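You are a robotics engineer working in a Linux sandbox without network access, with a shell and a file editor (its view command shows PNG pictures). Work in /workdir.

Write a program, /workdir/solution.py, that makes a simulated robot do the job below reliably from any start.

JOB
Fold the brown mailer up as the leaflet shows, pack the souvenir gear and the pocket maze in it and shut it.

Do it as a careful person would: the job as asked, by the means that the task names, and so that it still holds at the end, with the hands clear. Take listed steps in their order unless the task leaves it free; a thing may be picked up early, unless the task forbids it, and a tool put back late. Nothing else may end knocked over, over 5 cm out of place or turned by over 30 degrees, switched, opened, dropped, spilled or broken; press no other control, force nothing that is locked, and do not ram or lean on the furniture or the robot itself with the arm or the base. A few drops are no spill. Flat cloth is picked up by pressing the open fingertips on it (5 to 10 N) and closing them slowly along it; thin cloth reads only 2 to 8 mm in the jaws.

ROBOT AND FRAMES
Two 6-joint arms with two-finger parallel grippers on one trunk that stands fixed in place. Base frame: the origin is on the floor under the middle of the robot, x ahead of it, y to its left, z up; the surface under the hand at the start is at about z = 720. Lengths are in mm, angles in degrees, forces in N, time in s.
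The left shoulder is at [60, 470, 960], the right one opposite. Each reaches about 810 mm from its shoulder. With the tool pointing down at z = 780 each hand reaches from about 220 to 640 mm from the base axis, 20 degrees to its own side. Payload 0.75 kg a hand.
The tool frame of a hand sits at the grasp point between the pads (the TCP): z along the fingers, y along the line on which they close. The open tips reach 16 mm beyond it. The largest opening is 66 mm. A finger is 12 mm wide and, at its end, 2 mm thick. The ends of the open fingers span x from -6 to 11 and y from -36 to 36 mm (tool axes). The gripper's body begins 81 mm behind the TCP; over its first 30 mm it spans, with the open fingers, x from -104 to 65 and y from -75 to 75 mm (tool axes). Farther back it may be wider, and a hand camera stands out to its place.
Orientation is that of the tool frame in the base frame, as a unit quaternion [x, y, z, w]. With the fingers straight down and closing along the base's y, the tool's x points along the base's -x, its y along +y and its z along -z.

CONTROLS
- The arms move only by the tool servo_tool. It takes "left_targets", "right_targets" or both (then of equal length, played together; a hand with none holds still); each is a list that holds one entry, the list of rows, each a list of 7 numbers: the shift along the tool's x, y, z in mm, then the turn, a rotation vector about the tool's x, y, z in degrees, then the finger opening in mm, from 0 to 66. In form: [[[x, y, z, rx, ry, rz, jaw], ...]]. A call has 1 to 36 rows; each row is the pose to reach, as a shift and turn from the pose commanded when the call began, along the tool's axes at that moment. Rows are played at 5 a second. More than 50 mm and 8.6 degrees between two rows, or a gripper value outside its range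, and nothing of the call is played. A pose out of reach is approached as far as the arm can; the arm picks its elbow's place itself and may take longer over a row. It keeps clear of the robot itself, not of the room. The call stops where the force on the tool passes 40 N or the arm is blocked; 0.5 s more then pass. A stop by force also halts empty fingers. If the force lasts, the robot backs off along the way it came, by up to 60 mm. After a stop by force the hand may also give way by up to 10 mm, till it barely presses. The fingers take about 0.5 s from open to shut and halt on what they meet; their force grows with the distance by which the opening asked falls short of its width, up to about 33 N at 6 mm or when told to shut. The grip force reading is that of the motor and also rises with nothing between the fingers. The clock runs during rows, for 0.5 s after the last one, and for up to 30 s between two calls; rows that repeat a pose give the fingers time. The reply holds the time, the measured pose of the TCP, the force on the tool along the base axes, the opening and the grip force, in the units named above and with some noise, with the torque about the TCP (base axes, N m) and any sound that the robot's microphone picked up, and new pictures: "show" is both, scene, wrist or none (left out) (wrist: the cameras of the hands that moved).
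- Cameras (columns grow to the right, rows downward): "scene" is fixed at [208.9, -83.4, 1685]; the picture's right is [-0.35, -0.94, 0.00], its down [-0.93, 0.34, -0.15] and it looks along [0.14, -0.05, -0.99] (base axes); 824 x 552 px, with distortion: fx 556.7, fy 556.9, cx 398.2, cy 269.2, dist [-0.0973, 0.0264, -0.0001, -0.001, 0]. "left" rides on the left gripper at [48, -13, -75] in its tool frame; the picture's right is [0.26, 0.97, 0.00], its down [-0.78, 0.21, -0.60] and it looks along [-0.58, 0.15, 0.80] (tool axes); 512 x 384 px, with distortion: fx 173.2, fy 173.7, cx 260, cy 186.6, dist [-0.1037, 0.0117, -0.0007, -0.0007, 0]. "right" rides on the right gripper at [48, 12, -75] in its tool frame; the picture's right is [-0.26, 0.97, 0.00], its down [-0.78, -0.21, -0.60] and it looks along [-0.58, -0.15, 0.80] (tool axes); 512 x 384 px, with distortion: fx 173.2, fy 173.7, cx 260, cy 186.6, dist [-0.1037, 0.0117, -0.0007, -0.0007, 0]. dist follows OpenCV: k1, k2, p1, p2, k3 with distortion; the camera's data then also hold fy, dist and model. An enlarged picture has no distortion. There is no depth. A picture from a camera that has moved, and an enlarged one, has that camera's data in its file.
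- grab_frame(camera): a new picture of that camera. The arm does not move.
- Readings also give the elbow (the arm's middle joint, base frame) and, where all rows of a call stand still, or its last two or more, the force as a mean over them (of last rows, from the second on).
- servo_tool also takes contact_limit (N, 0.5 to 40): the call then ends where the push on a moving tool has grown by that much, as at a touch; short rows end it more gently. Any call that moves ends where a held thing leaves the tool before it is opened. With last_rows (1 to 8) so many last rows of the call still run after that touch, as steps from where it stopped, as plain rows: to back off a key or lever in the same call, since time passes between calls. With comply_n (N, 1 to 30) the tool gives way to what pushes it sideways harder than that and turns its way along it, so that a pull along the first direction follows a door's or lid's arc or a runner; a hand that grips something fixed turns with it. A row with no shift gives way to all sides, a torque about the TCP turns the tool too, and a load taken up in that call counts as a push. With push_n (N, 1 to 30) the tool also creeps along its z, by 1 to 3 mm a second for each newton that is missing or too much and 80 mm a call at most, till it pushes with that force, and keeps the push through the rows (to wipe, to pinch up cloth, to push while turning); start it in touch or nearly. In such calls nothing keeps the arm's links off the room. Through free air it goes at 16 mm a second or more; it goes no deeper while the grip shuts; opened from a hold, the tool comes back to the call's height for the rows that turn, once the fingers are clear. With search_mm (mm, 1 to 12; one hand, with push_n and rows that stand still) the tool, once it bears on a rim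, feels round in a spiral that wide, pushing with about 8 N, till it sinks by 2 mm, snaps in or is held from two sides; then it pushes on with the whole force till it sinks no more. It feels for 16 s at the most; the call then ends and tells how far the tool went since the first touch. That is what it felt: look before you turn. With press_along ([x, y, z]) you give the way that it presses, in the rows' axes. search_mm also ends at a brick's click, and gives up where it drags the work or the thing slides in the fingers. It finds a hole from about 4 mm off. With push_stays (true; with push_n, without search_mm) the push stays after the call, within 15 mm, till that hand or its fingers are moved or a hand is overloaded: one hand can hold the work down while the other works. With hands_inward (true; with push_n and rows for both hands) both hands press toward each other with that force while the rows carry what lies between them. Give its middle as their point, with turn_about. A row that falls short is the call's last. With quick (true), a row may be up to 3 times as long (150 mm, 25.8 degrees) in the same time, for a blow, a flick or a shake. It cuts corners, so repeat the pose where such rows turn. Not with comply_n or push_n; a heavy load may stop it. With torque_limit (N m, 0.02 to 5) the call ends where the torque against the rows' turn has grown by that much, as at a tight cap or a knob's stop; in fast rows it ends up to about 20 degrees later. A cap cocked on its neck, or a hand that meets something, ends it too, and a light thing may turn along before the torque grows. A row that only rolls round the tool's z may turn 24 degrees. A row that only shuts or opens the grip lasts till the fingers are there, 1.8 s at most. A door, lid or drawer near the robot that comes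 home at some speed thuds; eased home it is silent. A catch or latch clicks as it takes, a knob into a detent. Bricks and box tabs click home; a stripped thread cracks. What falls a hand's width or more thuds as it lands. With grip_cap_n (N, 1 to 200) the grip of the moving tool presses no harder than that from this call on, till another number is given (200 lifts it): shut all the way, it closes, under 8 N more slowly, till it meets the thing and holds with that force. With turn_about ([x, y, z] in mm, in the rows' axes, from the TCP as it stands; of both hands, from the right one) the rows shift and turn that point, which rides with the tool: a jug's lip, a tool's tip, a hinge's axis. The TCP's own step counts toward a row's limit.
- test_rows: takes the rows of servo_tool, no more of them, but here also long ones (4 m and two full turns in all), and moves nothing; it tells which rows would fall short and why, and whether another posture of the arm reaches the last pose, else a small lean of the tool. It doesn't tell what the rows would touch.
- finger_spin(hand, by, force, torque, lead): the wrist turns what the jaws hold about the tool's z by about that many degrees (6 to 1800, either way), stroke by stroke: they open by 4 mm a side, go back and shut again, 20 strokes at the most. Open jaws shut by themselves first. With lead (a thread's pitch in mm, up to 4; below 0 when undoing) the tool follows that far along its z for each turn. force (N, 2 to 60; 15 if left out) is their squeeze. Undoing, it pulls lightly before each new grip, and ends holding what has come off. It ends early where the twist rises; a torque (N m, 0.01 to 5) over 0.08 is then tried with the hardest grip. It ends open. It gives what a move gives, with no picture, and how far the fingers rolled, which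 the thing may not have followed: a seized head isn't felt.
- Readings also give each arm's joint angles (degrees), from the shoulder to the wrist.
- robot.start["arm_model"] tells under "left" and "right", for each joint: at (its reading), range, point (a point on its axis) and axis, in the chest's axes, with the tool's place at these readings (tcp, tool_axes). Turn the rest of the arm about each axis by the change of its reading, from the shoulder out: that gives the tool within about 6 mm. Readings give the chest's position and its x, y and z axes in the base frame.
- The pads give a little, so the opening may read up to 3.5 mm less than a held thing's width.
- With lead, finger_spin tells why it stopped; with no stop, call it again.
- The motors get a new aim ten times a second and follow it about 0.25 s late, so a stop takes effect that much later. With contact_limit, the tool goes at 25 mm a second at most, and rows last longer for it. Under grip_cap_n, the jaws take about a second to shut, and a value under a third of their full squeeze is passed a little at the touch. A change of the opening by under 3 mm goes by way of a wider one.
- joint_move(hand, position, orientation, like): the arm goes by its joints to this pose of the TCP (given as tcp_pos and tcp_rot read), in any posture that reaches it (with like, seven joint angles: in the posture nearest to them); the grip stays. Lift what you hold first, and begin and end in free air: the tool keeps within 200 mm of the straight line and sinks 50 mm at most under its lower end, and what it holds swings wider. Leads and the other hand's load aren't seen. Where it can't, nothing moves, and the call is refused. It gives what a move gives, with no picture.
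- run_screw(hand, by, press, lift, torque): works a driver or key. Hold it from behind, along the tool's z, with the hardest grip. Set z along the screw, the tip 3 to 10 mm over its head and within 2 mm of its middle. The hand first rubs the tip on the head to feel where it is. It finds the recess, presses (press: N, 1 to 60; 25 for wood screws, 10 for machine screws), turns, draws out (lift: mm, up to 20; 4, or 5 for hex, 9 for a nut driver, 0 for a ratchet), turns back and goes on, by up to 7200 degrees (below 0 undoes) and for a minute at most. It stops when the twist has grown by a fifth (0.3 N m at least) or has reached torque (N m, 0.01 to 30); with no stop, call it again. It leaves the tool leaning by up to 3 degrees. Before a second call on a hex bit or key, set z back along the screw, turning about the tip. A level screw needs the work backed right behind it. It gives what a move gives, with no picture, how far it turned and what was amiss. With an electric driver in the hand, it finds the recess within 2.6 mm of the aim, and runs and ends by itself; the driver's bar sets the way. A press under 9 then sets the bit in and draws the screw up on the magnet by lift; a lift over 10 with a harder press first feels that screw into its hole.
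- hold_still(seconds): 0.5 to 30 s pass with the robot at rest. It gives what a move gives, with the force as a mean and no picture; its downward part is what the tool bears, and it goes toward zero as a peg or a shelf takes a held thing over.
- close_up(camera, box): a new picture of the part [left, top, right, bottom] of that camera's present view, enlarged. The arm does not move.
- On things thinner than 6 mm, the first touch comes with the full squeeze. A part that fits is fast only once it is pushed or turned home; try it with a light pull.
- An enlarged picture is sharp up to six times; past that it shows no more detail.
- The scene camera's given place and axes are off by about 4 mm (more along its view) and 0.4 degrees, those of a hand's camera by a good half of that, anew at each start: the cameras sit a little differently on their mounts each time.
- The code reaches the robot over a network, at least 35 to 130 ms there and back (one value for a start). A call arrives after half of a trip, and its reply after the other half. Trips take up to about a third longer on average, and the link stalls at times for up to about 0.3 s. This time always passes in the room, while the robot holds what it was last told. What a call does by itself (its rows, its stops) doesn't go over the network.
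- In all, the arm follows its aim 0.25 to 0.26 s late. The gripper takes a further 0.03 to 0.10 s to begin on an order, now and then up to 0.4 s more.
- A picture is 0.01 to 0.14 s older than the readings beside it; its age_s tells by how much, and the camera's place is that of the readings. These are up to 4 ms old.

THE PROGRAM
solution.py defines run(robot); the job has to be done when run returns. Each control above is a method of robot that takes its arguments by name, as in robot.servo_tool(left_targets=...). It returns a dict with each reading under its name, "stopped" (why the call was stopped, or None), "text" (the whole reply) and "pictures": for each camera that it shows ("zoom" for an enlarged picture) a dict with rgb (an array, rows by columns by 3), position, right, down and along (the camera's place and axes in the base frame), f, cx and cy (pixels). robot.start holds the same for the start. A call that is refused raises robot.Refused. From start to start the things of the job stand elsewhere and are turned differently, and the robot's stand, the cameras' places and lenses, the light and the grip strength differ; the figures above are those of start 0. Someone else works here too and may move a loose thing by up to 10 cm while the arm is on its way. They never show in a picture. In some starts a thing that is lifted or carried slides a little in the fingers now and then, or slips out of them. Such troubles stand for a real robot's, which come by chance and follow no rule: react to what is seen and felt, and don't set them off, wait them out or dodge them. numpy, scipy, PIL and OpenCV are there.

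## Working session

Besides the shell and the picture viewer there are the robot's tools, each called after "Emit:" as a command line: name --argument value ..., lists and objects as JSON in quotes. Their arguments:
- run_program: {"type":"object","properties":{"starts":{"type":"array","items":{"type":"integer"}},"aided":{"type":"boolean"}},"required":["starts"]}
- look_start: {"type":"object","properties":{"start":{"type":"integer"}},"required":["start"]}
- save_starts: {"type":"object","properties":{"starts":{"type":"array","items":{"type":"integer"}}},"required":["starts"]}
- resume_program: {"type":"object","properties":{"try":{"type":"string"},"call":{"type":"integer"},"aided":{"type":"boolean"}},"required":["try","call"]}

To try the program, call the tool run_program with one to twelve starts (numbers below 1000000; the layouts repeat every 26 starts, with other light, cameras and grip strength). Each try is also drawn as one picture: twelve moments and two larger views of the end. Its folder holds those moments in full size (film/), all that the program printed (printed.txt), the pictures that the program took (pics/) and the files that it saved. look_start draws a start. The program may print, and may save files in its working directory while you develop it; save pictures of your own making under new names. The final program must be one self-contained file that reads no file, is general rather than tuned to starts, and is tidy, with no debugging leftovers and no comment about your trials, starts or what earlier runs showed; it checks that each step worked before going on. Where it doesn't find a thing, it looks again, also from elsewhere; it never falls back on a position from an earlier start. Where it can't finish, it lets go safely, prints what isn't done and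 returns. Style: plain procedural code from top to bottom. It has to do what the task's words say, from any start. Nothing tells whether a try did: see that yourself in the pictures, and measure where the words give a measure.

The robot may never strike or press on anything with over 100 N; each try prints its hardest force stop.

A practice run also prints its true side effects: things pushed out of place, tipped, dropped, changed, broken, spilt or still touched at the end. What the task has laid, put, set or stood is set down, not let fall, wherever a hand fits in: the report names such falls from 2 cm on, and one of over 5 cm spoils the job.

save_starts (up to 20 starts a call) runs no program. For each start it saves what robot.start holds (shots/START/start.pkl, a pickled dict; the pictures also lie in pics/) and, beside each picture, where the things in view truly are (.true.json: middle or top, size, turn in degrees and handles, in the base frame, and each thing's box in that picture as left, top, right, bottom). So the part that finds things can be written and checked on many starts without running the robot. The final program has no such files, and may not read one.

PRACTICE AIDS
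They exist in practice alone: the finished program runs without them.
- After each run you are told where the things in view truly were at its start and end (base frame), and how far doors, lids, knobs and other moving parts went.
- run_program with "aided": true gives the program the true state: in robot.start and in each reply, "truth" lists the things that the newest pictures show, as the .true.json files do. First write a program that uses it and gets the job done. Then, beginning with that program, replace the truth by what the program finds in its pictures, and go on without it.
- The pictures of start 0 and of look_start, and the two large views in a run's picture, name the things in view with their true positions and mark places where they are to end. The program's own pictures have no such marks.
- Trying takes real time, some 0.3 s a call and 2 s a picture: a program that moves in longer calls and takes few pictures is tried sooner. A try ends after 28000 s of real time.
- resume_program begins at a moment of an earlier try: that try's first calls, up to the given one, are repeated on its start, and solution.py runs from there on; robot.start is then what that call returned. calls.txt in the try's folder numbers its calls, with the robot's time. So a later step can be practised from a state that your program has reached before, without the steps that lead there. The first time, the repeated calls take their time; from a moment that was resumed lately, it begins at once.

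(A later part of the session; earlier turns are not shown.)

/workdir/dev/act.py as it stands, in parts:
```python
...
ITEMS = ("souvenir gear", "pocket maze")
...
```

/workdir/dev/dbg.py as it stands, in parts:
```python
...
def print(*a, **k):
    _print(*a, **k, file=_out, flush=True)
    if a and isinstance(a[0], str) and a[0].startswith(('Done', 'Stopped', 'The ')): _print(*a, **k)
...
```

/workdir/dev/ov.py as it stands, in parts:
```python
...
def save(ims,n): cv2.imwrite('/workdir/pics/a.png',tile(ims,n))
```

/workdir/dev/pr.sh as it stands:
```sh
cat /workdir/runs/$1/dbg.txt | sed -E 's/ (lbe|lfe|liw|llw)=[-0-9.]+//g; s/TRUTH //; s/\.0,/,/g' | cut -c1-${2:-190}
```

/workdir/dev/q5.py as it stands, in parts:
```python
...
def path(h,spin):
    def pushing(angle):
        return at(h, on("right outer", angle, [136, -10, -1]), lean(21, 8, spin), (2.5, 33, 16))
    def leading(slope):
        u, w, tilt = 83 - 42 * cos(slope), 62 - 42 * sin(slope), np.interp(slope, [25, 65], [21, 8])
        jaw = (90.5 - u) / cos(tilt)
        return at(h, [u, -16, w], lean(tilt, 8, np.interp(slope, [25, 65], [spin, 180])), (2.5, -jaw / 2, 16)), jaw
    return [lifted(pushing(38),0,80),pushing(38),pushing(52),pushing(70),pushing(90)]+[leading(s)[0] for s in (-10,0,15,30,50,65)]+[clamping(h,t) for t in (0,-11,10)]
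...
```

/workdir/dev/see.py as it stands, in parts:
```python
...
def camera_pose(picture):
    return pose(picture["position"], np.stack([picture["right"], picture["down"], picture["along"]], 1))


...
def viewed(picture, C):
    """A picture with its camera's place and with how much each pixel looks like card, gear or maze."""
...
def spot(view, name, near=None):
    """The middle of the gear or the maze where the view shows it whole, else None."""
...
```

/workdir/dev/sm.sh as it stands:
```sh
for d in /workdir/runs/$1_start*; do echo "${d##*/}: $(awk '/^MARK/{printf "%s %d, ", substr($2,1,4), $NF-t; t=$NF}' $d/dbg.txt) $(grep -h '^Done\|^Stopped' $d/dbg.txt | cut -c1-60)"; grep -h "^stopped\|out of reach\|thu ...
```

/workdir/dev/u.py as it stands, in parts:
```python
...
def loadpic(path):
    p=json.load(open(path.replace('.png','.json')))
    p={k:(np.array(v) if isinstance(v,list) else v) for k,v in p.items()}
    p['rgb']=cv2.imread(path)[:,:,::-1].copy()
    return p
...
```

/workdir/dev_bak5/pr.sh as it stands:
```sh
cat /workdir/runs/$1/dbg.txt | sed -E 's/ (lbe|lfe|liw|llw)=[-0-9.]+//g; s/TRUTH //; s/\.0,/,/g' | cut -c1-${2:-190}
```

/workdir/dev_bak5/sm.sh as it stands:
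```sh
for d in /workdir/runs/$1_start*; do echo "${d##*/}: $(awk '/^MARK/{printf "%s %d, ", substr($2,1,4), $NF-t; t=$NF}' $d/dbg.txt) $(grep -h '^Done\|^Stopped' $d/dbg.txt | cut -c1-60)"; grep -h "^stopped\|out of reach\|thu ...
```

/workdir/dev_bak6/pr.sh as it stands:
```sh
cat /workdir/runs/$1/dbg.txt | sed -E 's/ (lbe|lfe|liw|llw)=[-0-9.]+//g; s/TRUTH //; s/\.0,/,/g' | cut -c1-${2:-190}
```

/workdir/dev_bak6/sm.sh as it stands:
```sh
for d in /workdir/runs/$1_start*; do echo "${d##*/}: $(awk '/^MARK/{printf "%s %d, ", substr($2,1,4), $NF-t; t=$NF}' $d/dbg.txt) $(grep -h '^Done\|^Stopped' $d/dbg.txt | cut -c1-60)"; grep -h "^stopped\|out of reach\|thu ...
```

Emit:
run_program --starts '[105,108,107,20,25,35]' --aided true

```text
start 105: the program ran to its end; ended at 891 s after 440 calls; force stops 0; side effects: none; picture: runs/079_start105/film.png
truly, at the start (base frame, mm): brown mailer middle [388.0, 223.0, 721.0], turned -64.0 degrees; souvenir gear middle [458.0, -71.0, 728.0], turned -57.0 degrees; brown mailer inside top [391.0, 224.0, 723.0], turned -64.0 degrees; pocket maze middle [569.0, 41.0, 728.0], turned 149.0 degrees; brown mailer left outer wall middle [337.0, 329.0, 721.0], turned to -0.0 degrees (shut 90.0, open 0.0); brown mailer left back ear middle [414.0, 355.0, 721.0], turned to 0.0 degrees (shut 90.0, open 0.0); brown mailer left wall top middle [322.0, 359.0, 721.0], turned to 0.0 degrees (shut 90.0, open 0.0); brown mailer back wall middle [462.0, 258.0, 721.0], turned to -0.0 degrees (shut 90.0, open 0.0); brown mailer left inner wall middle [308.0, 388.0, 721.0], turned to 0.0 degrees (shut 90.0, open 0.0); brown mailer left front ear middle [268.0, 285.0, 721.0], turned to -0.0 degrees (shut 90.0, open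 0.0); brown mailer left lid wing middle [492.0, 382.0, 721.0], turned to 0.0 degrees (shut 90.0, open 0.0); brown mailer front wall middle [314.0, 187.0, 721.0], turned to 0.0 degrees (shut 90.0, open 0.0); brown mailer lid middle [534.0, 293.0, 721.0], turned to -0.0 degrees (shut 90.0, open 0.0); brown mailer right back ear middle [507.0, 160.0, 721.0], turned to 0.0 degrees (shut 90.0, open 0.0); brown mailer right outer wall middle [439.0, 116.0, 721.0], turned to -0.0 degrees (shut 90.0, open 0.0); brown mailer tuck flap middle [603.0, 326.0, 721.0], turned to -0.0 degrees (shut 90.0, open 0.0)
truly, at the end (base frame, mm): brown mailer middle [376.0, 36.0, 721.0], turned -90.0 degrees; brown mailer inside top [380.0, 36.0, 723.0], turned -90.0 degrees; pocket maze middle [490.0, -133.0, 728.0], turned 122.0 degrees; brown mailer left inner wall middle [376.0, 188.0, 791.0], turned to 15.3 degrees (shut 90.0, open 0.0); brown mailer left wall top middle [376.0, 170.0, 764.0], turned to 1.2 degrees (shut 90.0, open 0.0); brown mailer left lid wing middle [435.0, 134.0, 832.0], turned to 14.9 degrees (shut 90.0, open 0.0); brown mailer left outer wall middle [376.0, 146.0, 742.0], turned to 42.4 degrees (shut 90.0, open 0.0); brown mailer left front ear middle [346.0, 123.0, 750.0], turned to 84.8 degrees (shut 90.0, open 0.0); brown mailer left back ear middle [409.0, 125.0, 752.0], turned to 79.3 degrees (shut 90.0, open 0.0); brown mailer right lid wing middle [440.0, -63.0, 831.0], turned to 1.4 degrees (shut 90.0, open 0.0); brown mailer right wall top middle [376.0, -49.0, 781.0], turned to 82.6 degrees (shut 90.0, open 0.0); brown mailer tuck flap middle [448.0, 36.0, 907.0], turned to 0.3 degrees (shut 90.0, open 0.0); brown mailer right front ear middle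 [347.0, -49.0, 750.0], turned to 89.4 degrees (shut 90.0, open 0.0); brown mailer right outer wall middle [376.0, -53.0, 751.0], turned to 89.5 degrees (shut 90.0, open 0.0); brown mailer lid middle [440.0, 36.0, 831.0], turned to 1.0 degrees (shut 90.0, open 0.0); brown mailer right inner wall middle [376.0, -46.0, 752.0], turned to 96.7 degrees (shut 90.0, open 0.0)
truly, parts that move: brown mailer left outer wall turns from 90 (shut) to 0 (open) degrees: -0 at the start, -0.2 to 87.4 on the way, 42.4 at the end; brown mailer left back ear turns from 90 (shut) to 0 (open) degrees: 0 at the start, -17.2 to 136.6 on the way, 79.3 at the end; brown mailer left wall top turns from 90 (shut) to 0 (open) degrees: 0 at the start, -0.6 to 7.9 on the way, 1.2 at the end; brown mailer back wall turns from 90 (shut) to 0 (open) degrees: -0 at the start, -0.1 to 143.3 on the way, 83.5 at the end; brown mailer left inner wall turns from 90 (shut) to 0 (open) degrees: 0 at the start, 0 to 36.3 on the way, 15.3 at the end; brown mailer left front ear turns from 90 (shut) to 0 (open) degrees: -0 at the start, -13.9 to 140.9 on the way, 84.8 at the end; brown mailer left lid wing turns from 90 (shut) to 0 (open) degrees: 0 at the start, 0 to 36.5 on the way, 14.9 at the end; brown mailer front wall turns from 90 (shut) to 0 (open) degrees: 0 at the start, 0 to 141.5 on the way, 89.4 at the end
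Stopped: test end. Not done: fold the mailer; pack the gear and the maze; shut the mailer

start 108: the program ran to its end; ended at 943 s after 475 calls; force stops 0; side effects: none; picture: runs/079_start108/film.png
truly, at the start (base frame, mm): brown mailer middle [325.0, -11.0, 721.0], turned -58.0 degrees; souvenir gear middle [286.0, -186.0, 730.0], turned 99.0 degrees; brown mailer inside top [328.0, -9.0, 723.0], turned -58.0 degrees; pocket maze middle [531.0, -117.0, 728.0], turned -58.0 degrees; brown mailer back wall middle [394.0, 33.0, 721.0], turned to -0.0 degrees (shut 90.0, open 0.0); brown mailer left back ear middle [335.0, 124.0, 721.0], turned to 0.0 degrees (shut 90.0, open 0.0); brown mailer left outer wall middle [262.0, 89.0, 721.0], turned to -0.0 degrees (shut 90.0, open 0.0); brown mailer lid middle [462.0, 76.0, 721.0], turned to -0.0 degrees (shut 90.0, open 0.0); brown mailer left wall top middle [244.0, 117.0, 721.0], turned to 0.0 degrees (shut 90.0, open 0.0); brown mailer left lid wing middle [410.0, 160.0, 721.0], turned to 0.0 degrees (shut 90.0, open 0.0); brown mailer front wall middle [256.0, -55.0, 721.0], turned to -0.0 degrees (shut 90.0, open 0.0); brown mailer right back ear middle [451.0, -59.0, 721.0], turned to 0.0 degrees (shut 90.0, open 0.0); brown mailer left front ear middle [199.0, 37.0, 721.0], turned to -0.0 degrees (shut 90.0, open 0.0); brown mailer right outer wall middle [388.0, -110.0, 721.0], turned to -0.0 degrees (shut 90.0, open 0.0); brown mailer left inner wall middle [227.0, 144.0, 721.0], turned to 0.0 degrees (shut 90.0, open 0.0); brown mailer right lid wing middle [515.0, -7.0, 721.0], turned to 0.0 degrees (shut 90.0, open 0.0)
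truly, at the end (base frame, mm): brown mailer middle [387.0, 34.0, 721.0], turned -89.0 degrees; souvenir gear middle [489.0, -133.0, 728.0], turned 89.0 degrees; brown mailer inside top [391.0, 34.0, 723.0], turned -89.0 degrees; brown mailer left inner wall middle [384.0, 188.0, 789.0], turned to 15.0 degrees (shut 90.0, open 0.0); brown mailer left wall top middle [385.0, 169.0, 763.0], turned to 1.2 degrees (shut 90.0, open 0.0); brown mailer left lid wing middle [444.0, 133.0, 832.0], turned to 14.8 degrees (shut 90.0, open 0.0); brown mailer left outer wall middle [385.0, 145.0, 741.0], turned to 40.9 degrees (shut 90.0, open 0.0); brown mailer left front ear middle [356.0, 120.0, 750.0], turned to 85.0 degrees (shut 90.0, open 0.0); brown mailer left back ear middle [419.0, 124.0, 752.0], turned to 79.5 degrees (shut 90.0, open 0.0); brown mailer right lid wing middle [452.0, -63.0, 831.0], turned to 1.4 degrees (shut 90.0, open 0.0); brown mailer right wall top middle [389.0, -51.0, 781.0], turned to 82.3 degrees (shut 90.0, open 0.0); brown mailer tuck flap middle [458.0, 35.0, 907.0], turned to 0.4 degrees (shut 90.0, open 0.0); brown mailer right front ear middle [359.0, -52.0, 750.0], turned to 89.5 degrees (shut 90.0, open 0.0); brown mailer right outer wall middle [389.0, -55.0, 751.0], turned to 89.5 degrees (shut 90.0, open 0.0); brown mailer lid middle [451.0, 35.0, 831.0], turned to 1.1 degrees (shut 90.0, open 0.0); brown mailer right inner wall middle [389.0, -47.0, 752.0], turned to 96.9 degrees (shut 90.0, open 0.0)
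truly, parts that move: brown mailer back wall turns from 90 (shut) to 0 (open) degrees: -0 at the start, -0.1 to 143.3 on the way, 83.7 at the end; brown mailer left back ear turns from 90 (shut) to 0 (open) degrees: 0 at the start, -17.3 to 137.1 on the way, 79.5 at the end; brown mailer left outer wall turns from 90 (shut) to 0 (open) degrees: -0 at the start, -0.1 to 84.8 on the way, 40.9 at the end; brown mailer lid turns from 90 (shut) to 0 (open) degrees: -0 at the start, -0.3 to 6.8 on the way, 1.1 at the end; brown mailer left wall top turns from 90 (shut) to 0 (open) degrees: 0 at the start, -0.9 to 8.7 on the way, 1.2 at the end; brown mailer left lid wing turns from 90 (shut) to 0 (open) degrees: 0 at the start, 0 to 36.5 on the way, 14.8 at the end; brown mailer front wall turns from 90 (shut) to 0 (open) degrees: -0 at the start, -0 to 140.4 on the way, 89.8 at the end; brown mailer right back ear turns from 90 (shut) to 0 (open) degrees: 0 at the start, -19.7 to 137.1 on the way, 89.4 at the end
Stopped: test end. Not done: fold the mailer; pack the gear and the maze; shut the mailer

start 107: the program ran to its end; ended at 1250 s after 615 calls; force stops 0; side effects: none; picture: runs/079_start107/film.png
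truly, at the start (base frame, mm): brown mailer middle [299.0, 157.0, 721.0], turned -68.0 degrees; souvenir gear middle [404.0, -101.0, 728.0], turned 23.0 degrees; brown mailer inside top [303.0, 158.0, 723.0], turned -68.0 degrees; pocket maze middle [526.0, -84.0, 728.0], turned 65.0 degrees; brown mailer right inner wall middle [368.0, -13.0, 721.0], turned to 0.0 degrees (shut 90.0, open 0.0); brown mailer right wall top middle [356.0, 17.0, 721.0], turned to 0.0 degrees (shut 90.0, open 0.0); brown mailer right outer wall middle [344.0, 48.0, 721.0], turned to -0.0 degrees (shut 90.0, open 0.0); brown mailer right front ear middle [265.0, 27.0, 721.0], turned to -0.0 degrees (shut 90.0, open 0.0); brown mailer left back ear middle [333.0, 287.0, 721.0], turned to 0.0 degrees (shut 90.0, open 0.0); brown mailer left lid wing middle [413.0, 309.0, 721.0], turned to 0.0 degrees (shut 90.0, open 0.0); brown mailer back wall middle [376.0, 188.0, 721.0], turned to -0.0 degrees (shut 90.0, open 0.0); brown mailer lid middle [450.0, 218.0, 721.0], turned to -0.0 degrees (shut 90.0, open 0.0); brown mailer left outer wall middle [255.0, 266.0, 721.0], turned to -0.0 degrees (shut 90.0, open 0.0); brown mailer right back ear middle [415.0, 87.0, 721.0], turned to 0.0 degrees (shut 90.0, open 0.0); brown mailer left wall top middle [243.0, 297.0, 721.0], turned to 0.0 degrees (shut 90.0, open 0.0); brown mailer left inner wall middle [231.0, 327.0, 721.0], turned to 0.0 degrees (shut 90.0, open 0.0)
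truly, at the end (base frame, mm): brown mailer left wall top middle [333.0, 123.0, 781.0], turned to 82.9 degrees (shut 90.0, open 0.0); brown mailer left outer wall middle [333.0, 127.0, 751.0], turned to 89.6 degrees (shut 90.0, open 0.0); brown mailer left inner wall middle [333.0, 120.0, 752.0], turned to 96.4 degrees (shut 90.0, open 0.0); brown mailer left lid wing middle [335.0, 114.0, 757.0], turned to 94.0 degrees (shut 90.0, open 0.0); brown mailer right wall top middle [343.0, -47.0, 781.0], turned to 82.5 degrees (shut 90.0, open 0.0); brown mailer lid middle [338.0, 38.0, 778.0], turned to 91.3 degrees (shut 90.0, open 0.0); brown mailer right outer wall middle [343.0, -50.0, 751.0], turned to 89.6 degrees (shut 90.0, open 0.0); brown mailer right inner wall middle [342.0, -43.0, 752.0], turned to 96.7 degrees (shut 90.0, open 0.0); brown mailer right lid wing middle [343.0, -37.0, 757.0], turned to 93.4 degrees (shut 90.0, open 0.0); brown mailer tuck flap middle [288.0, 36.0, 750.0], turned to 88.3 degrees (shut 90.0, open 0.0); brown mailer front wall middle [285.0, 35.0, 751.0], turned to 89.0 degrees (shut 90.0, open 0.0); brown mailer back wall middle [390.0, 41.0, 751.0], turned to 91.3 degrees (shut 90.0, open 0.0); purple plug middle [400.0, 568.0, 728.0], turned -90.0 degrees; purple lead middle [293.0, 605.0, 723.0]
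truly, parts that move: brown mailer right inner wall turns from 90 (shut) to 0 (open) degrees: 0 at the start, -0.1 to 109.2 on the way, 96.7 at the end; brown mailer right wall top turns from 90 (shut) to 0 (open) degrees: 0 at the start, 0 to 82.8 on the way, 82.5 at the end; brown mailer right outer wall turns from 90 (shut) to 0 (open) degrees: -0 at the start, -0.2 to 90.5 on the way, 89.6 at the end; brown mailer right front ear turns from 90 (shut) to 0 (open) degrees: -0 at the start, -13.9 to 143.1 on the way, 90 at the end; brown mailer left back ear turns from 90 (shut) to 0 (open) degrees: 0 at the start, -16.2 to 136.1 on the way, 89.5 at the end; brown mailer left lid wing turns from 90 (shut) to 0 (open) degrees: 0 at the start, 0 to 159.3 on the way, 94 at the end; brown mailer back wall turns from 90 (shut) to 0 (open) degrees: -0 at the start, -0.1 to 143 on the way, 91.3 at the end; brown mailer lid turns from 90 (shut) to 0 (open) degrees: -0 at the start, -4 to 91.3 on the way, 91.3 at the end
Done.

start 20: the program ran to its end; ended at 834 s after 417 calls; force stops 0; side effects: none; picture: runs/079_start20/film.png
truly, at the start (base frame, mm): brown mailer middle [305.0, 98.0, 721.0], turned -91.0 degrees; souvenir gear middle [334.0, -167.0, 728.0], turned -11.0 degrees; brown mailer inside top [309.0, 98.0, 723.0], turned -91.0 degrees; pocket maze middle [474.0, -200.0, 728.0], turned 162.0 degrees; brown mailer left back ear middle [387.0, 205.0, 721.0], turned to 0.0 degrees (shut 90.0, open 0.0); brown mailer left outer wall middle [306.0, 216.0, 721.0], turned to -0.0 degrees (shut 90.0, open 0.0); brown mailer back wall middle [387.0, 97.0, 721.0], turned to -0.0 degrees (shut 90.0, open 0.0); brown mailer left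 lid wing middle [469.0, 194.0, 721.0], turned to 0.0 degrees (shut 90.0, open 0.0); brown mailer left wall top middle [306.0, 249.0, 721.0], turned to 0.0 degrees (shut 90.0, open 0.0); brown mailer left inner wall middle [307.0, 281.0, 721.0], turned to 0.0 degrees (shut 90.0, open 0.0); brown mailer lid middle [467.0, 96.0, 721.0], turned to -0.0 degrees (shut 90.0, open 0.0); brown mailer left front ear middle [225.0, 207.0, 721.0], turned to -0.0 degrees (shut 90.0, open 0.0); brown mailer front wall middle [223.0, 99.0, 721.0], turned to 0.0 degrees (shut 90.0, open 0.0); brown mailer tuck flap middle [544.0, 95.0, 721.0], turned to -0.0 degrees (shut 90.0, open 0.0); brown mailer right back ear middle [384.0, -11.0, 721.0], turned to 0.0 degrees (shut 90.0, open 0.0); brown mailer right lid wing middle [466.0, -3.0, 721.0], turned to 0.0 degrees (shut 90.0, open 0.0)
truly, at the end (base frame, mm): brown mailer middle [374.0, 34.0, 721.0], turned -91.0 degrees; brown mailer inside top [378.0, 33.0, 723.0], turned -91.0 degrees; pocket maze middle [487.0, -130.0, 728.0], turned 168.0 degrees; brown mailer left inner wall middle [376.0, 184.0, 792.0], turned to 15.7 degrees (shut 90.0, open 0.0); brown mailer left wall top middle [376.0, 167.0, 765.0], turned to 1.2 degrees (shut 90.0, open 0.0); brown mailer left lid wing middle [434.0, 130.0, 832.0], turned to 15.0 degrees (shut 90.0, open 0.0); brown mailer left outer wall middle [376.0, 143.0, 742.0], turned to 43.6 degrees (shut 90.0, open 0.0); brown mailer left front ear middle [346.0, 121.0, 750.0], turned to 85.7 degrees (shut 90.0, open 0.0); purple plug middle [350.0, 468.0, 728.0], turned -90.0 degrees; brown mailer left back ear middle [408.0, 122.0, 752.0], turned to 79.9 degrees (shut 90.0, open 0.0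); brown mailer right lid wing middle [436.0, -66.0, 831.0], turned to 1.3 degrees (shut 90.0, open 0.0); brown mailer right wall top middle [372.0, -52.0, 781.0], turned to 83.3 degrees (shut 90.0, open 0.0); purple lead middle [243.0, 505.0, 723.0]; brown mailer tuck flap middle [445.0, 32.0, 907.0], turned to 0.3 degrees (shut 90.0, open 0.0); brown mailer right outer wall middle [372.0, -55.0, 751.0], turned to 89.5 degrees (shut 90.0, open 0.0); brown mailer right front ear middle [343.0, -51.0, 750.0], turned to 89.5 degrees (shut 90.0, open 0.0)
truly, parts that move: brown mailer left back ear turns from 90 (shut) to 0 (open) degrees: 0 at the start, -16.2 to 137.7 on the way, 79.9 at the end; brown mailer left outer wall turns from 90 (shut) to 0 (open) degrees: -0 at the start, -0.2 to 88.5 on the way, 43.6 at the end; brown mailer back wall turns from 90 (shut) to 0 (open) degrees: -0 at the start, -0.1 to 143 on the way, 83.5 at the end; brown mailer left lid wing turns from 90 (shut) to 0 (open) degrees: 0 at the start, 0 to 36.8 on the way, 15 at the end; brown mailer left wall top turns from 90 (shut) to 0 (open) degrees: 0 at the start, 0 to 7.7 on the way, 1.2 at the end; brown mailer left inner wall turns from 90 (shut) to 0 (open) degrees: 0 at the start, 0 to 36.9 on the way, 15.7 at the end; brown mailer lid turns from 90 (shut) to 0 (open) degrees: -0 at the start, -0.1 to 6.4 on the way, 1.2 at the end; brown mailer left front ear turns from 90 (shut) to 0 (open) degrees: -0 at the start, -19.9 to 142.4 on the way, 85.7 at the end
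Stopped: test end. Not done: fold the mailer; pack the gear and the maze; shut the mailer

start 25: the program ran to its end; ended at 810 s after 390 calls; force stops 0; side effects: none; picture: runs/079_start25/film.png
truly, at the start (base frame, mm): brown mailer middle [336.0, 153.0, 721.0], turned -106.0 degrees; souvenir gear middle [371.0, -122.0, 728.0], turned -50.0 degrees; brown mailer inside top [340.0, 152.0, 723.0], turned -106.0 degrees; pocket maze middle [258.0, -39.0, 731.0], turned 12.0 degrees; brown mailer right inner wall middle [285.0, -23.0, 721.0], turned to 0.0 degrees (shut 90.0, open 0.0); brown mailer right wall top middle [294.0, 8.0, 721.0], turned to -0.0 degrees (shut 90.0, open 0.0); brown mailer right back ear middle [383.0, 27.0, 721.0], turned to -0.0 degrees (shut 90.0, open 0.0); brown mailer right outer wall middle [303.0, 40.0, 721.0], turned to -0.0 degrees (shut 90.0, open 0.0); brown mailer left outer wall middle [369.0, 266.0, 721.0], turned to 0.0 degrees (shut 90.0, open 0.0); brown mailer right lid wing middle [465.0, 13.0, 721.0], turned to 0.0 degrees (shut 90.0, open 0.0); brown mailer left back ear middle [443.0, 234.0, 721.0], turned to 0.0 degrees (shut 90.0, open 0.0); brown mailer back wall middle [415.0, 130.0, 721.0], turned to -0.0 degrees (shut 90.0, open 0.0); brown mailer left wall top middle [378.0, 298.0, 721.0], turned to 0.0 degrees (shut 90.0, open 0.0); brown mailer left front ear middle [288.0, 279.0, 721.0], turned to -0.0 degrees (shut 90.0, open 0.0); brown mailer front wall middle [257.0, 176.0, 721.0], turned to 0.0 degrees (shut 90.0, open 0.0); brown mailer left inner wall middle [387.0, 329.0, 721.0], turned to 0.0 degrees (shut 90.0, open 0.0)
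truly, at the end (base frame, mm): brown mailer middle [375.0, 41.0, 721.0], turned -92.0 degrees; souvenir gear middle [489.0, -131.0, 728.0], turned -60.0 degrees; brown mailer inside top [379.0, 41.0, 723.0], turned -92.0 degrees; brown mailer left inner wall middle [380.0, 192.0, 792.0], turned to 15.7 degrees (shut 90.0, open 0.0); brown mailer left wall top middle [379.0, 175.0, 765.0], turned to 1.2 degrees (shut 90.0, open 0.0); brown mailer left lid wing middle [436.0, 138.0, 832.0], turned to 15.0 degrees (shut 90.0, open 0.0); brown mailer left outer wall middle [378.0, 151.0, 742.0], turned to 43.4 degrees (shut 90.0, open 0.0); brown mailer left front ear middle [348.0, 129.0, 750.0], turned to 84.8 degrees (shut 90.0, open 0.0); brown mailer left back ear middle [411.0, 129.0, 752.0], turned to 79.7 degrees (shut 90.0, open 0.0); brown mailer right lid wing middle [435.0, -59.0, 831.0], turned to 1.3 degrees (shut 90.0, open 0.0); brown mailer tuck flap middle [445.0, 39.0, 907.0], turned to 0.4 degrees (shut 90.0, open 0.0); brown mailer right wall top middle [373.0, -44.0, 781.0], turned to 83.2 degrees (shut 90.0, open 0.0); brown mailer lid middle [439.0, 40.0, 831.0], turned to 1.0 degrees (shut 90.0, open 0.0); brown mailer front wall middle [322.0, 43.0, 751.0], turned to 89.3 degrees (shut 90.0, open 0.0); brown mailer right outer wall middle [373.0, -47.0, 751.0], turned to 89.5 degrees (shut 90.0, open 0.0); brown mailer right front ear middle [343.0, -43.0, 750.0], turned to 89.4 degrees (shut 90.0, open 0.0)
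truly, parts that move: brown mailer right inner wall turns from 90 (shut) to 0 (open) degrees: 0 at the start, 0 to 109.3 on the way, 96.1 at the end; brown mailer right wall top turns from 90 (shut) to 0 (open) degrees: -0 at the start, -0 to 91 on the way, 83.2 at the end; brown mailer right back ear turns from 90 (shut) to 0 (open) degrees: -0 at the start, -18.9 to 138.2 on the way, 89.4 at the end; brown mailer right outer wall turns from 90 (shut) to 0 (open) degrees: -0 at the start, -0.2 to 90.5 on the way, 89.5 at the end; brown mailer left outer wall turns from 90 (shut) to 0 (open) degrees: 0 at the start, -0.2 to 88.7 on the way, 43.4 at the end; brown mailer right lid wing turns from 90 (shut) to 0 (open) degrees: 0 at the start, 0 to 4.1 on the way, 1.3 at the end; brown mailer left back ear turns from 90 (shut) to 0 (open) degrees: 0 at the start, -15.9 to 137.3 on the way, 79.7 at the end; brown mailer back wall turns from 90 (shut) to 0 (open) degrees: -0 at the start, -0.1 to 142.9 on the way, 83.9 at the end
Stopped: test end. Not done: fold the mailer; pack the gear and the maze; shut the mailer

start 35: the program ran to its end; ended at 858 s after 410 calls; force stops 0; side effects: none; picture: runs/079_start35/film.png
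truly, at the start (base frame, mm): brown mailer middle [362.0, 40.0, 721.0], turned -124.0 degrees; souvenir gear middle [364.0, -175.0, 728.0], turned -82.0 degrees; brown mailer inside top [365.0, 38.0, 723.0], turned -124.0 degrees; pocket maze middle [524.0, -169.0, 730.0], turned 47.0 degrees; brown mailer front wall middle [295.0, 86.0, 721.0], turned to 0.0 degrees (shut 90.0, open 0.0); brown mailer left front ear middle [356.0, 174.0, 721.0], turned to -0.0 degrees (shut 90.0, open 0.0); brown mailer left outer wall middle [429.0, 137.0, 722.0], turned to -0.0 degrees (shut 90.0, open 0.0); brown mailer left wall top middle [447.0, 164.0, 722.0], turned to -0.0 degrees (shut 90.0, open 0.0); brown mailer right front ear middle [235.0, -4.0, 721.0], turned to 0.0 degrees (shut 90.0, open 0.0); brown mailer back wall middle [430.0, -7.0, 722.0], turned to 0.0 degrees (shut 90.0, open 0.0); brown mailer left inner wall middle [465.0, 191.0, 722.0], turned to -0.0 degrees (shut 90.0, open 0.0); brown mailer left back ear middle [489.0, 84.0, 722.0], turned to -0.0 degrees (shut 90.0, open 0.0); brown mailer right outer wall middle [296.0, -58.0, 722.0], turned to 0.0 degrees (shut 90.0, open 0.0); brown mailer right wall top middle [277.0, -85.0, 722.0], turned to -0.0 degrees (shut 90.0, open 0.0); brown mailer right back ear middle [368.0, -95.0, 721.0], turned to 0.0 degrees (shut 90.0, open 0.0); brown mailer lid middle [496.0, -52.0, 721.0], turned to -0.0 degrees (shut 90.0, open 0.0)
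truly, at the end (base frame, mm): brown mailer middle [374.0, 44.0, 721.0], turned -90.0 degrees; brown mailer inside top [378.0, 44.0, 723.0], turned -90.0 degrees; pocket maze middle [453.0, -200.0, 728.0], turned 52.0 degrees; brown mailer left inner wall middle [374.0, 195.0, 792.0], turned to 16.0 degrees (shut 90.0, open 0.0); brown mailer left wall top middle [374.0, 178.0, 764.0], turned to 1.2 degrees (shut 90.0, open 0.0); brown mailer left lid wing middle [432.0, 142.0, 832.0], turned to 14.9 degrees (shut 90.0, open 0.0); brown mailer left outer wall middle [374.0, 154.0, 742.0], turned to 43.0 degrees (shut 90.0, open 0.0); brown mailer left front ear middle [344.0, 131.0, 750.0], turned to 84.6 degrees (shut 90.0, open 0.0); brown mailer left back ear middle [407.0, 133.0, 752.0], turned to 79.4 degrees (shut 90.0, open 0.0); brown mailer right lid wing middle [437.0, -55.0, 831.0], turned to 1.3 degrees (shut 90.0, open 0.0); brown mailer tuck flap middle [444.0, 44.0, 907.0], turned to 0.2 degrees (shut 90.0, open 0.0); purple plug middle [400.0, 518.0, 728.0], turned -90.0 degrees; brown mailer right wall top middle [373.0, -41.0, 781.0], turned to 82.2 degrees (shut 90.0, open 0.0); brown mailer lid middle [437.0, 44.0, 831.0], turned to 1.0 degrees (shut 90.0, open 0.0); brown mailer front wall middle [321.0, 44.0, 751.0], turned to 89.2 degrees (shut 90.0, open 0.0); brown mailer right front ear middle [344.0, -41.0, 750.0], turned to 89.4 degrees (shut 90.0, open 0.0)
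truly, parts that move: brown mailer front wall turns from 90 (shut) to 0 (open) degrees: 0 at the start, 0 to 143.2 on the way, 89.2 at the end; brown mailer left front ear turns from 90 (shut) to 0 (open) degrees: -0 at the start, -18.8 to 140.8 on the way, 84.6 at the end; brown mailer left outer wall turns from 90 (shut) to 0 (open) degrees: -0 at the start, -0.2 to 88.1 on the way, 43 at the end; brown mailer left wall top turns from 90 (shut) to 0 (open) degrees: -0 at the start, -0 to 7.6 on the way, 1.2 at the end; brown mailer right front ear turns from 90 (shut) to 0 (open) degrees: 0 at the start, -18.8 to 143.6 on the way, 89.4 at the end; brown mailer back wall turns from 90 (shut) to 0 (open) degrees: 0 at the start, -0.1 to 143.1 on the way, 83.7 at the end; brown mailer left inner wall turns from 90 (shut) to 0 (open) degrees: -0 at the start, -0.1 to 37.4 on the way, 16 at the end; brown mailer left back ear turns from 90 (shut) to 0 (open) degrees: -0 at the start, -16.4 to 136.8 on the way, 79.4 at the end
Stopped: test end. Not done: fold the mailer; pack the gear and the maze; shut the mailer
```

```bash
cd /workdir; sh dev/sm.sh 079 | cut -c1-170; for s in 105 108 107 20 25 35; do echo "== $s $(grep stress runs/079_start$s/dbg.txt)"; sh dev/pr.sh 079_start$s 150 | awk '/MARK walls/{print prev2} /MARK raised/{f=1} /MARK closed/{exit} f; /^survey/{prev2=$0}' | grep -E "^(upright|led|squeezed|rocked|pressed|swept|TEXT|stopped|The|Stopped|top|survey)" | sed -E 's/ (low|rbe|rfe|row|lwt)=[-0-9.]+//g' | cut -c1-100; done
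```

```text
079_start105: laid 263, cent 101, prie 98, wall 109, ears 126, rais 98, clos 75, end 18,  Stopped: test end. Not done: fold the mailer; pack the gear 
079_start107: laid 157, cent 107, prie 98, wall 112, ears 125, rais 102, clos 107, clos 72, pack 105, wing 170, crea 22, end 68,  Done.
079_start108: laid 245, cent 135, prie 124, wall 112, ears 126, rais 103, clos 76, end 18,  Stopped: test end. Not done: fold the mailer; pack the gear 
079_start20: laid 173, cent 134, prie 97, wall 112, ears 125, rais 102, clos 71, end 17,  Stopped: test end. Not done: fold the mailer; pack the gear 
079_start25: laid 182, cent 103, prie 96, wall 111, ears 124, rais 100, clos 71, end 18,  Stopped: test end. Not done: fold the mailer; pack the gear 
079_start35: laid 181, cent 111, prie 129, wall 110, ears 126, rais 105, clos 73, end 19,  Stopped: test end. Not done: fold the mailer; pack the gear 
== 105 stress False [388. 223.]
survey [376, 36, 721.0] -91.0 0 bw=84.1 fw=82.6 riw=14.7
survey [376, 36, 722.0] -90.0 0 bw=75.9 fw=90.0 riw=15.6
top [376, 35, 724.0] -90.0 3 bw=90.6 fw=92.6 l=2.4 riw=15.6 rlw=4.2
swept [376, 35, 722.0] -90.0 0 fw=89.8 riw=46.2 rwt=72.1
squeezed [377, 36, 721.0] -90.0 0 bw=83.5 fw=89.5 riw=108.8 rwt=71.3
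TEXT 415 ['heard: click, click']
rocked [377, 35, 721.0] -90.0 0 bw=83.5 fw=89.5 riw=100.7 rwt=79.7
survey [377, 35, 722.0] -90.0 0 bw=83.5 fw=89.5 riw=99.7 rwt=79.4
pressed [377, 35, 721.0] -90.0 0 fw=89.4 riw=97.0 rwt=82.2
survey [377, 35, 722.0] -90.0 0 bw=83.5 fw=89.4 riw=96.7 rwt=82.6
== 108 stress False [325. -11.]
survey [383, 31, 722.0] -90.0 0 bw=84.1 fw=81.9 riw=14.9
survey [386, 31, 722.0] -89.0 0 bw=75.2 fw=90.1 riw=15.8
top [386, 31, 724.0] -89.0 3 bw=90.8 fw=92.6 l=2.6 riw=15.8 rlw=5.2
swept [386, 31, 722.0] -89.0 0 bw=81.4 fw=90.2 riw=39.9 rwt=73.1
squeezed [388, 32, 721.0] -89.0 0 bw=83.7 fw=89.7 riw=108.8 rwt=71.3
TEXT 450 ['heard: click, click']
rocked [387, 31, 721.0] -89.0 0 bw=83.7 fw=89.8 riw=99.7 rwt=80.7
survey [387, 31, 722.0] -89.0 0 bw=83.7 fw=89.8 riw=98.9 rwt=80.4
pressed [387, 31, 721.0] -89.0 0 bw=83.7 fw=89.8 riw=97.1 rwt=82.1
survey [387, 31, 722.0] -89.0 0 bw=83.7 fw=89.8 riw=96.9 rwt=82.3
== 107 stress False [299. 157.]
survey [373, 32, 721.0] -91.0 0 bw=83.5 fw=82.7 riw=14.8
survey [371, 34, 722.0] -91.0 0 bw=74.3 fw=90.0 riw=15.6
top [371, 34, 724.0] -91.0 3 bw=90.8 fw=92.6 l=2.6 riw=15.5 rlw=5.0
swept [372, 34, 721.0] -91.0 0 fw=89.8 riw=54.5 rwt=66.4
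squeezed [373, 34, 721.0] -90.0 0 bw=81.9 fw=89.6 riw=109.2 rwt=71.0
rocked [372, 34, 722.0] -90.0 0 bw=82.2 fw=89.7 riw=104.4 rwt=75.9
squeezed [368, 34, 722.0] -89.0 0 fw=89.3 l=2.3 riw=105.3 rwt=74.9
rocked [367, 35, 722.0] -88.0 0 bw=88.3 fw=89.0 l=2.1 riw=102.8 rwt=77.5
squeezed [367, 35, 721.0] -88.0 0 bw=88.3 fw=88.9 l=2.2 riw=102.7 rwt=77.6
TEXT 383 ['heard: click, click']
rocked [367, 34, 721.0] -89.0 0 bw=88.6 fw=88.6 riw=100.9 rwt=79.5
top [367, 34, 722.0] -89.0 0 bw=88.6 fw=88.6 riw=100.9 rwt=79.5
survey [369, 34, 721.0] -90.0 0 bw=88.6 fw=88.5 riw=100.6 rwt=78.5
pressed [369, 34, 722.0] -90.0 0 bw=88.6 fw=88.5 riw=96.9 rwt=82.4
survey [369, 34, 721.0] -90.0 0 bw=88.6 fw=88.5 riw=96.4 rwt=82.8
== 20 stress True [305.  98.]
survey [373, 33, 721.0] -91.0 0 bw=83.9 fw=83.7 riw=14.3
survey [375, 33, 722.0] -91.0 0 bw=74.3 fw=90.6 riw=15.2
top [375, 33, 722.0] -91.0 0 bw=86.0 fw=90.8 riw=15.2 rlw=3.9
swept [375, 33, 722.0] -91.0 0 bw=81.3 fw=90.4 riw=45.5 rwt=71.9
squeezed [376, 33, 721.0] -91.0 0 bw=83.5 fw=90.1 riw=108.5 rwt=71.6
TEXT 392 ['heard: click, click']
rocked [376, 33, 722.0] -91.0 0 bw=83.5 fw=90.2 riw=100.5 rwt=79.9
survey [376, 33, 722.0] -91.0 0 bw=83.5 fw=90.1 riw=99.6 rwt=79.6
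pressed [376, 33, 721.0] -91.0 0 bw=83.5 fw=90.1 riw=96.5 rwt=82.7
survey [376, 33, 722.0] -91.0 0 bw=83.5 fw=90.1 riw=95.9 rwt=83.3
== 25 stress True [336. 153.]
survey [374, 39, 722.0] -91.0 0 bw=83.7 fw=83.7 riw=14.3
survey [376, 40, 722.0] -91.0 0 bw=75.7 fw=89.3 riw=15.2
top [376, 40, 722.0] -91.0 1 bw=86.1 fw=90.3 riw=15.2 rlw=4.1
swept [376, 40, 721.0] -91.0 0 bw=81.8 fw=89.2 riw=45.0 rwt=77.2
squeezed [377, 40, 721.0] -91.0 0 bw=83.9 fw=89.1 riw=108.6 rwt=71.6
TEXT 365 ['heard: click, click']
rocked [377, 40, 722.0] -91.0 0 bw=83.9 fw=89.1 riw=100.0 rwt=80.4
survey [376, 39, 721.0] -92.0 0 bw=83.9 fw=89.2 riw=99.1 rwt=80.1
pressed [376, 39, 721.0] -92.0 0 bw=83.9 fw=89.2 riw=96.1 rwt=83.2
survey [376, 39, 722.0] -92.0 0 bw=83.9 fw=89.3 riw=96.1 rwt=83.2
== 35 stress True [362.  40.]
survey [371, 41, 721.0] -91.0 0 bw=84.0 fw=83.7 riw=14.7
survey [373, 41, 722.0] -90.0 0 bw=75.6 fw=90.3 riw=15.7
top [373, 41, 722.0] -90.0 1 bw=87.1 fw=90.9 riw=15.6 rlw=4.1
swept [374, 41, 721.0] -90.0 0 bw=81.6 fw=89.8 riw=48.1 rwt=75.9
squeezed [374, 41, 721.0] -90.0 0 bw=83.8 fw=89.5 riw=109.6 rwt=70.5
TEXT 385 ['heard: click, click']
rocked [374, 41, 722.0] -90.0 1 bw=83.7 fw=89.3 riw=100.5 rwt=79.9
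survey [374, 41, 722.0] -90.0 0 bw=83.7 fw=89.0 riw=99.5 rwt=79.7
pressed [374, 41, 721.0] -90.0 0 bw=83.7 fw=89.0 riw=97.5 rwt=81.7
survey [374, 41, 722.0] -90.0 0 bw=83.7 fw=89.1 riw=97.0 rwt=82.2
```

```bash
cd /workdir/dev; cat > v3.py <<'EOF'
from ov import *
d='/workdir/runs/078_start107'
grabs=[(int(l.split()[0]),l.split()[1]) for l in open(d+'/calls.txt') if 'grab_frame' in l]
files=sorted((f for f in glob.glob(f'{d}/pics/*.png') if not os.path.basename(f).startswith('000')), key=lambda f:int(os.path.basename(f).split('_')[0]))
print(len(grabs),len(files))
for (n,t),f in zip(grabs,files):
    p=loadpic(f)
    if float(t)>880 and float(t)<1150:
        v=viewed(p,camera_pose(p))
        print(n,t,os.path.basename(f),np.round(p['position']),[None if (s:=spot(v,k)) is None else s.round() for k in ITEMS])
EOF
python v3.py; ls ../runs/078_start107/film; cd ..; sh dev/pr.sh 079_start107 170 | grep -E "^(pick|leg|carried|found|gripped|inside|down|MARK)"
```

```text
84 84
441 891.5 492_right.png [354.  37. 964.] [array([351.,  72.]), None]
443 897.2 494_right.png [ 303. -188.  931.] [array([335.,  58.]), array([513., -69.])]
445 903.1 497_right.png [ 457. -187.  827.] [None, array([501., -70.])]
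454 916.1 506_right.png [ 457. -184.  833.] [None, array([500., -69.])]
463 928.9 515_right.png [ 457. -186.  833.] [None, array([500., -69.])]
472 941.6 524_right.png [ 458. -185.  836.] [None, array([500., -69.])]
481 953.0 534_right.png [ 458. -186.  835.] [None, array([500., -69.])]
490 964.8 543_right.png [ 457. -185.  836.] [None, array([500., -69.])]
499 978.0 552_right.png [ 458. -186.  835.] [None, array([500., -69.])]
508 990.8 561_right.png [ 456. -186.  836.] [None, array([500., -69.])]
520 1006.7 574_right.png [ 423. -246.  829.] [None, array([ 472., -126.])]
529 1022.2 583_right.png [ 303. -175.  945.] [array([339.,  61.]), array([ 493., -131.])]
530 1022.6 584_right.png [ 303. -175.  945.] [array([339.,  60.]), array([ 493., -131.])]
533 1027.8 587_scene.png [  25. -540. 1795.] [array([337.,  77.]), array([ 481., -132.])]
535 1033.5 589_right.png [ 423. -134.  903.] [None, array([ 496., -138.])]
547 1050.8 601_right.png [ 438. -151.  901.] [None, array([ 495., -137.])]
550 1060.0 604_right.png [ 490. -135.  915.] [None, array([ 492., -135.])]
564 1082.5 619_right.png [343.  14. 969.] [array([357.,  73.]), array([343.,   1.])]
566 1087.9 621_right.png [ 304. -181.  940.] [array([338.,  60.]), None]
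568 1093.8 623_left.png [298. 262. 940.] [None, array([337.,  -0.])]
574 1106.1 629_right.png [ 303. -183.  941.] [array([338.,  59.]), None]
585 1140.8 641_right.png [ 303. -181.  941.] [None, None]
00_0s.png
01_61s.png
02_88s.png
03_148s.png
04_214s.png
05_333s.png
06_471s.png
07_694s.png
08_814s.png
09_1002s.png
10_1141s.png
11_1349s.png
found souvenir gear [397.3 -99.2] None
found pocket maze [517.8 -82. ] None
leg pocket maze [14.6]
pick pocket maze right [ 3.6  3.  -8.8] [517.8 -82. ] [529.5 -79.6] [526, -84, 728.0]
gripped j54.3 g32.9 F[ 1.  -4.4  3. ] [299, 157, 721.0] -68.0 0 
carried pocket maze [521.6 -68. ]
leg souvenir gear [15.6]
pick souvenir gear right [ 0.9  1.  -9.9] [397.3 -99.2] [407.7 -96.8] [404, -101, 728.0]
gripped j53.6 g32.8 F[ 1.7 -4.4  4.6] [299, 157, 721.0] -68.0 0 
carried souvenir gear [ 489.4 -129.1]
MARK laid out call 88 t 157.3
MARK centred call 146 t 264.3
MARK pried call 206 t 362.3
MARK walls call 249 t 475.0
MARK ears call 293 t 600.1
MARK raised call 343 t 702.8
MARK closed call 403 t 810.2
MARK closed call 443 t 882.8
pick souvenir gear right [ 2.6  0.  -9.7] [ 489.4 -129.1] [ 486.9 -130.3] [486, -134, 728.0]
gripped j52.2 g32.4 F[ 6.2 -8.   4.5] [335, 37, 721.0] -89.0 0 bw=83.7 low=89.6 lwt=82.8 rbe=89.4 riw=96.6 row=89.6 rwt=82.7
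down j52.0 g32.8 F[ 7.4 -3.6  4.8] [335, 37, 721.0] -89.0 0 bw=83.7 fw=90.5 low=89.6 lwt=82.8 rbe=89.4 riw=96.6 row=89.6 rwt=82.7
inside souvenir gear 439 [-33.2  10.5  14. ]
leg pocket maze [12.8]
pick pocket maze right [ 2.1  6.1 -7.7] [521.6 -68. ] [521.4 -65.9] [518, -72, 728.0]
gripped j54.1 g33.3 F[ 4.3 -7.   3.4] [335, 37, 721.0] -89.0 0 bw=83.7 low=89.6 lwt=82.8 rbe=89.4 riw=96.6 row=89.6 rwt=82.7
carried pocket maze [ 489.6 -129.8]
pick pocket maze right [ 2.6  0.  -9.7] [ 489.6 -129.8] [ 487.1 -133.1] [486, -136, 728.0]
gripped j54.6 g33.3 F[ 4.7 -4.1  2.6] [335, 37, 721.0] -89.0 0 bw=83.7 low=89.6 lwt=82.8 rbe=89.4 riw=96.6 row=89.6 rwt=82.7
down j54.6 g33.3 F[11.1 -4.2  2.2] [335, 37, 721.0] -89.0 0 bw=83.7 fw=90.5 low=89.6 lwt=82.8 rbe=89.4 riw=96.6 row=89.6 rwt=82.7
inside pocket maze 702 [33.3 -4.7 14. ]
MARK packed call 502 t 988.4
MARK wings call 566 t 1158.8
MARK creased call 577 t 1181.1
MARK end call 615 t 1249.8
```

```bash
cd /workdir; sed -n 443,535p runs/078_start107/calls.txt | awk '{printf "%s:%.1f%s ", $1,$2-t,($4=="servo_tool"?"":substr($4,1,4)); t=$2} END{print ""}'; cd dev; python - <<'EOF'
from ov import *
d='/workdir/runs/078_start107/'
ims=[cv2.imread(d+'pics/'+f) for f in ('506_right.png','574_right.png')]+[cv2.resize(cv2.imread(d+'film/09_1002s.png'),(512,384))]
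save(ims,3)
for f in ('497_right','506_right','574_right'):
    p=loadpic(d+'pics/'+f+'.png'); print(np.round(p['position']),np.round(p['along'],2),np.round(p['right'],2))
EOF
```

```text
443:897.2grab 444:5.8 445:0.1grab 446:2.0 447:0.9 448:0.9 449:0.8 450:2.6 451:1.6 452:1.6 453:2.6 454:0.0grab 455:1.8 456:1.1 457:1.1 458:0.8 459:1.5 460:1.6 461:1.5 462:3.3 463:0.1grab 464:1.7 465:0.7 466:1.1 467:0.8 468:2.5 469:1.6 470:1.6 471:2.6 472:0.1grab 473:1.7 474:0.8 475:0.9 476:1.0 477:1.5 478:1.5 479:1.6 480:2.3 481:0.1grab 482:1.7 483:0.8 484:1.0 485:1.0 486:1.4 487:1.6 488:1.6 489:2.6 490:0.1grab 491:1.7 492:0.8 493:1.0 494:1.0 495:2.5 496:1.6 497:1.6 498:2.9 499:0.1grab 500:1.7 501:0.8 502:0.9 503:0.8 504:2.5 505:1.6 506:1.6 507:2.8 508:0.1grab 509:1.7 510:1.0 511:1.0 512:0.7 513:1.4 514:1.8 515:1.4 516:2.0 517:1.5 518:1.7 519:1.6 520:0.1grab 521:1.1 522:1.6 523:0.7 524:1.6 525:1.8 526:3.3 527:0.8join 528:4.5 529:0.1grab 530:0.4grab 531:4.3 532:0.8join 533:0.1grab 534:5.7 535:0.0grab 
[ 457. -187.  827.] [ 0.37  0.89 -0.25] [-0.89  0.42  0.18]
[ 457. -184.  833.] [ 0.39  0.89 -0.24] [-0.89  0.43  0.16]
[ 423. -246.  829.] [ 0.43  0.87 -0.23] [-0.87  0.47  0.17]
```

View /workdir/pics/a.png

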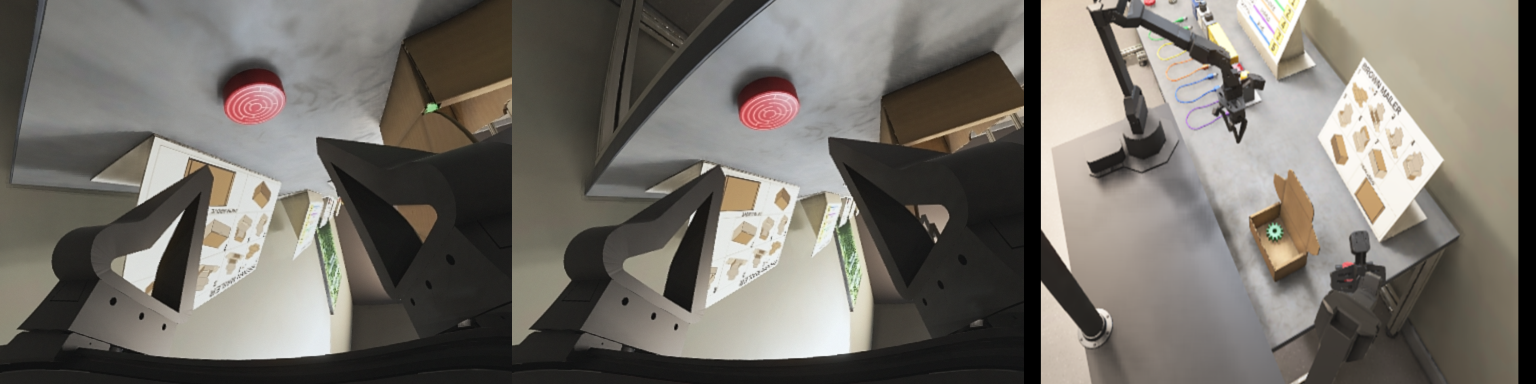

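```bash
cd /workdir; for s in 100 101 102 103 104 105 106 107 108 109 110 111; do echo -n "$s:$(tail -1 runs/078_start$s/calls.txt | cut -d' ' -f1) "; done; echo; grep -h "^stopped" runs/07[0-9]_start*/dbg.txt | sed -E 's/^stopped: [0-9]+ //; s/row [0-9]+/row N/; s/[0-9.]+ N/x N/g' | cut -c1-170 | sort | uniq -c | sort -rn | head -20; for d in runs/07[3-9]_start*; do [ -f $d/dbg.txt ] && awk -v d=$d '/^pick /{p=$0} /^stopped/{s=s" | "substr($0,1,60)} /^gripped/{if($2!~/^j5/) print d, p, substr($0,1,50), s; s=""} /^MARK/{s=""}' $d/dbg.txt; done | cut -c1-330
```

```text
100:616 101:573 102:560 103:563 104:598 105:581 106:583 107:668 108:502 109:603 110:583 111:599 
     12 stopped in row N (left hand): the held thing left the tool; the commanded pose is now the measured one
     12 a row fell short
      8 stopped in row N (right hand): the force on the tool passed its limit at x N (the readings are from after the stop); the commanded pose is now the measured one
      6 stopped in row N (left hand): the force on the tool passed its limit at x N (the readings are from after the stop); the commanded pose is now the measured one
      5 stopped in row N (right hand): the held thing left the tool; the commanded pose is now the measured one
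      4 stopped in row N (right hand): the force on the tool changed by as much as was asked; the commanded pose now lies on the row's line, as far along as the tool got
      3 stopped in row N (right hand): the arm was blocked; the commanded pose is now the measured one
      1 stopped: resume refused right
      1 stopped: resume refused left
      1 stopped: far off right 18.067130921837574
      1 stopped: far off right 13.488925952156492
      1 stopped: far off right 12.142054028899441
      1 stopped: far off right 11.239068023208825
      1 stopped: far off left 10.468551921343547
runs/073_start17 pick souvenir gear right [ 2.1  6.1 -7.7] [523.1 -68. ] [522.2 -68.7] [515.0, -73.0, 728.0] gripped j46.6 g32.6 F[ 3.4 -5.9  2.8] TRUTH [334.0 
runs/073_start18 pick pocket maze right [ 1.7  1.3 -9.8] [ 514.3 -127.7] [ 515.5 -128.2] [518.0, -125.0, 728.0] gripped j0.1 g26.1 F[ 4.6 -9.6  2.1] TRUTH [353.0, 
runs/073_start2 pick pocket maze right [ 3.3  2.3 -9.1] [ 561.6 -123.9] [ 563.3 -122.4] [559.0, -127.0, 728.0] gripped j0.2 g18.6 F[ 8.6 -6.5  3.9] TRUTH [335.0, 
runs/074_start11 pick pocket maze right [ 5.   3.1 -8.1] [ 610.8 -130.2] [ 607.9 -121.8] [608.0, -125.0, 728.0] gripped j0.0 g17.4 F[ 3.4 -4.1  2.8] TRUTH [365.0, 
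runs/076_start13 pick pocket maze right [ 2.6  0.  -9.7] [ 490.3 -129.5] [ 487.5 -130.3] [495.0, -127.0, 728.0] gripped j66.0 g0.2 F[ 7.2 -9.   8.4] TRUTH [343.0, 
runs/079_start108 pick pocket maze right [ 3.8  2.8 -8.8] [ 532.3 -115.8] [ 533.6 -113.5] [531.0, -117.0, 728.0] gripped j0.1 g20.3 F[  1.4 -10.2   3.4] TRUTH [325 
```

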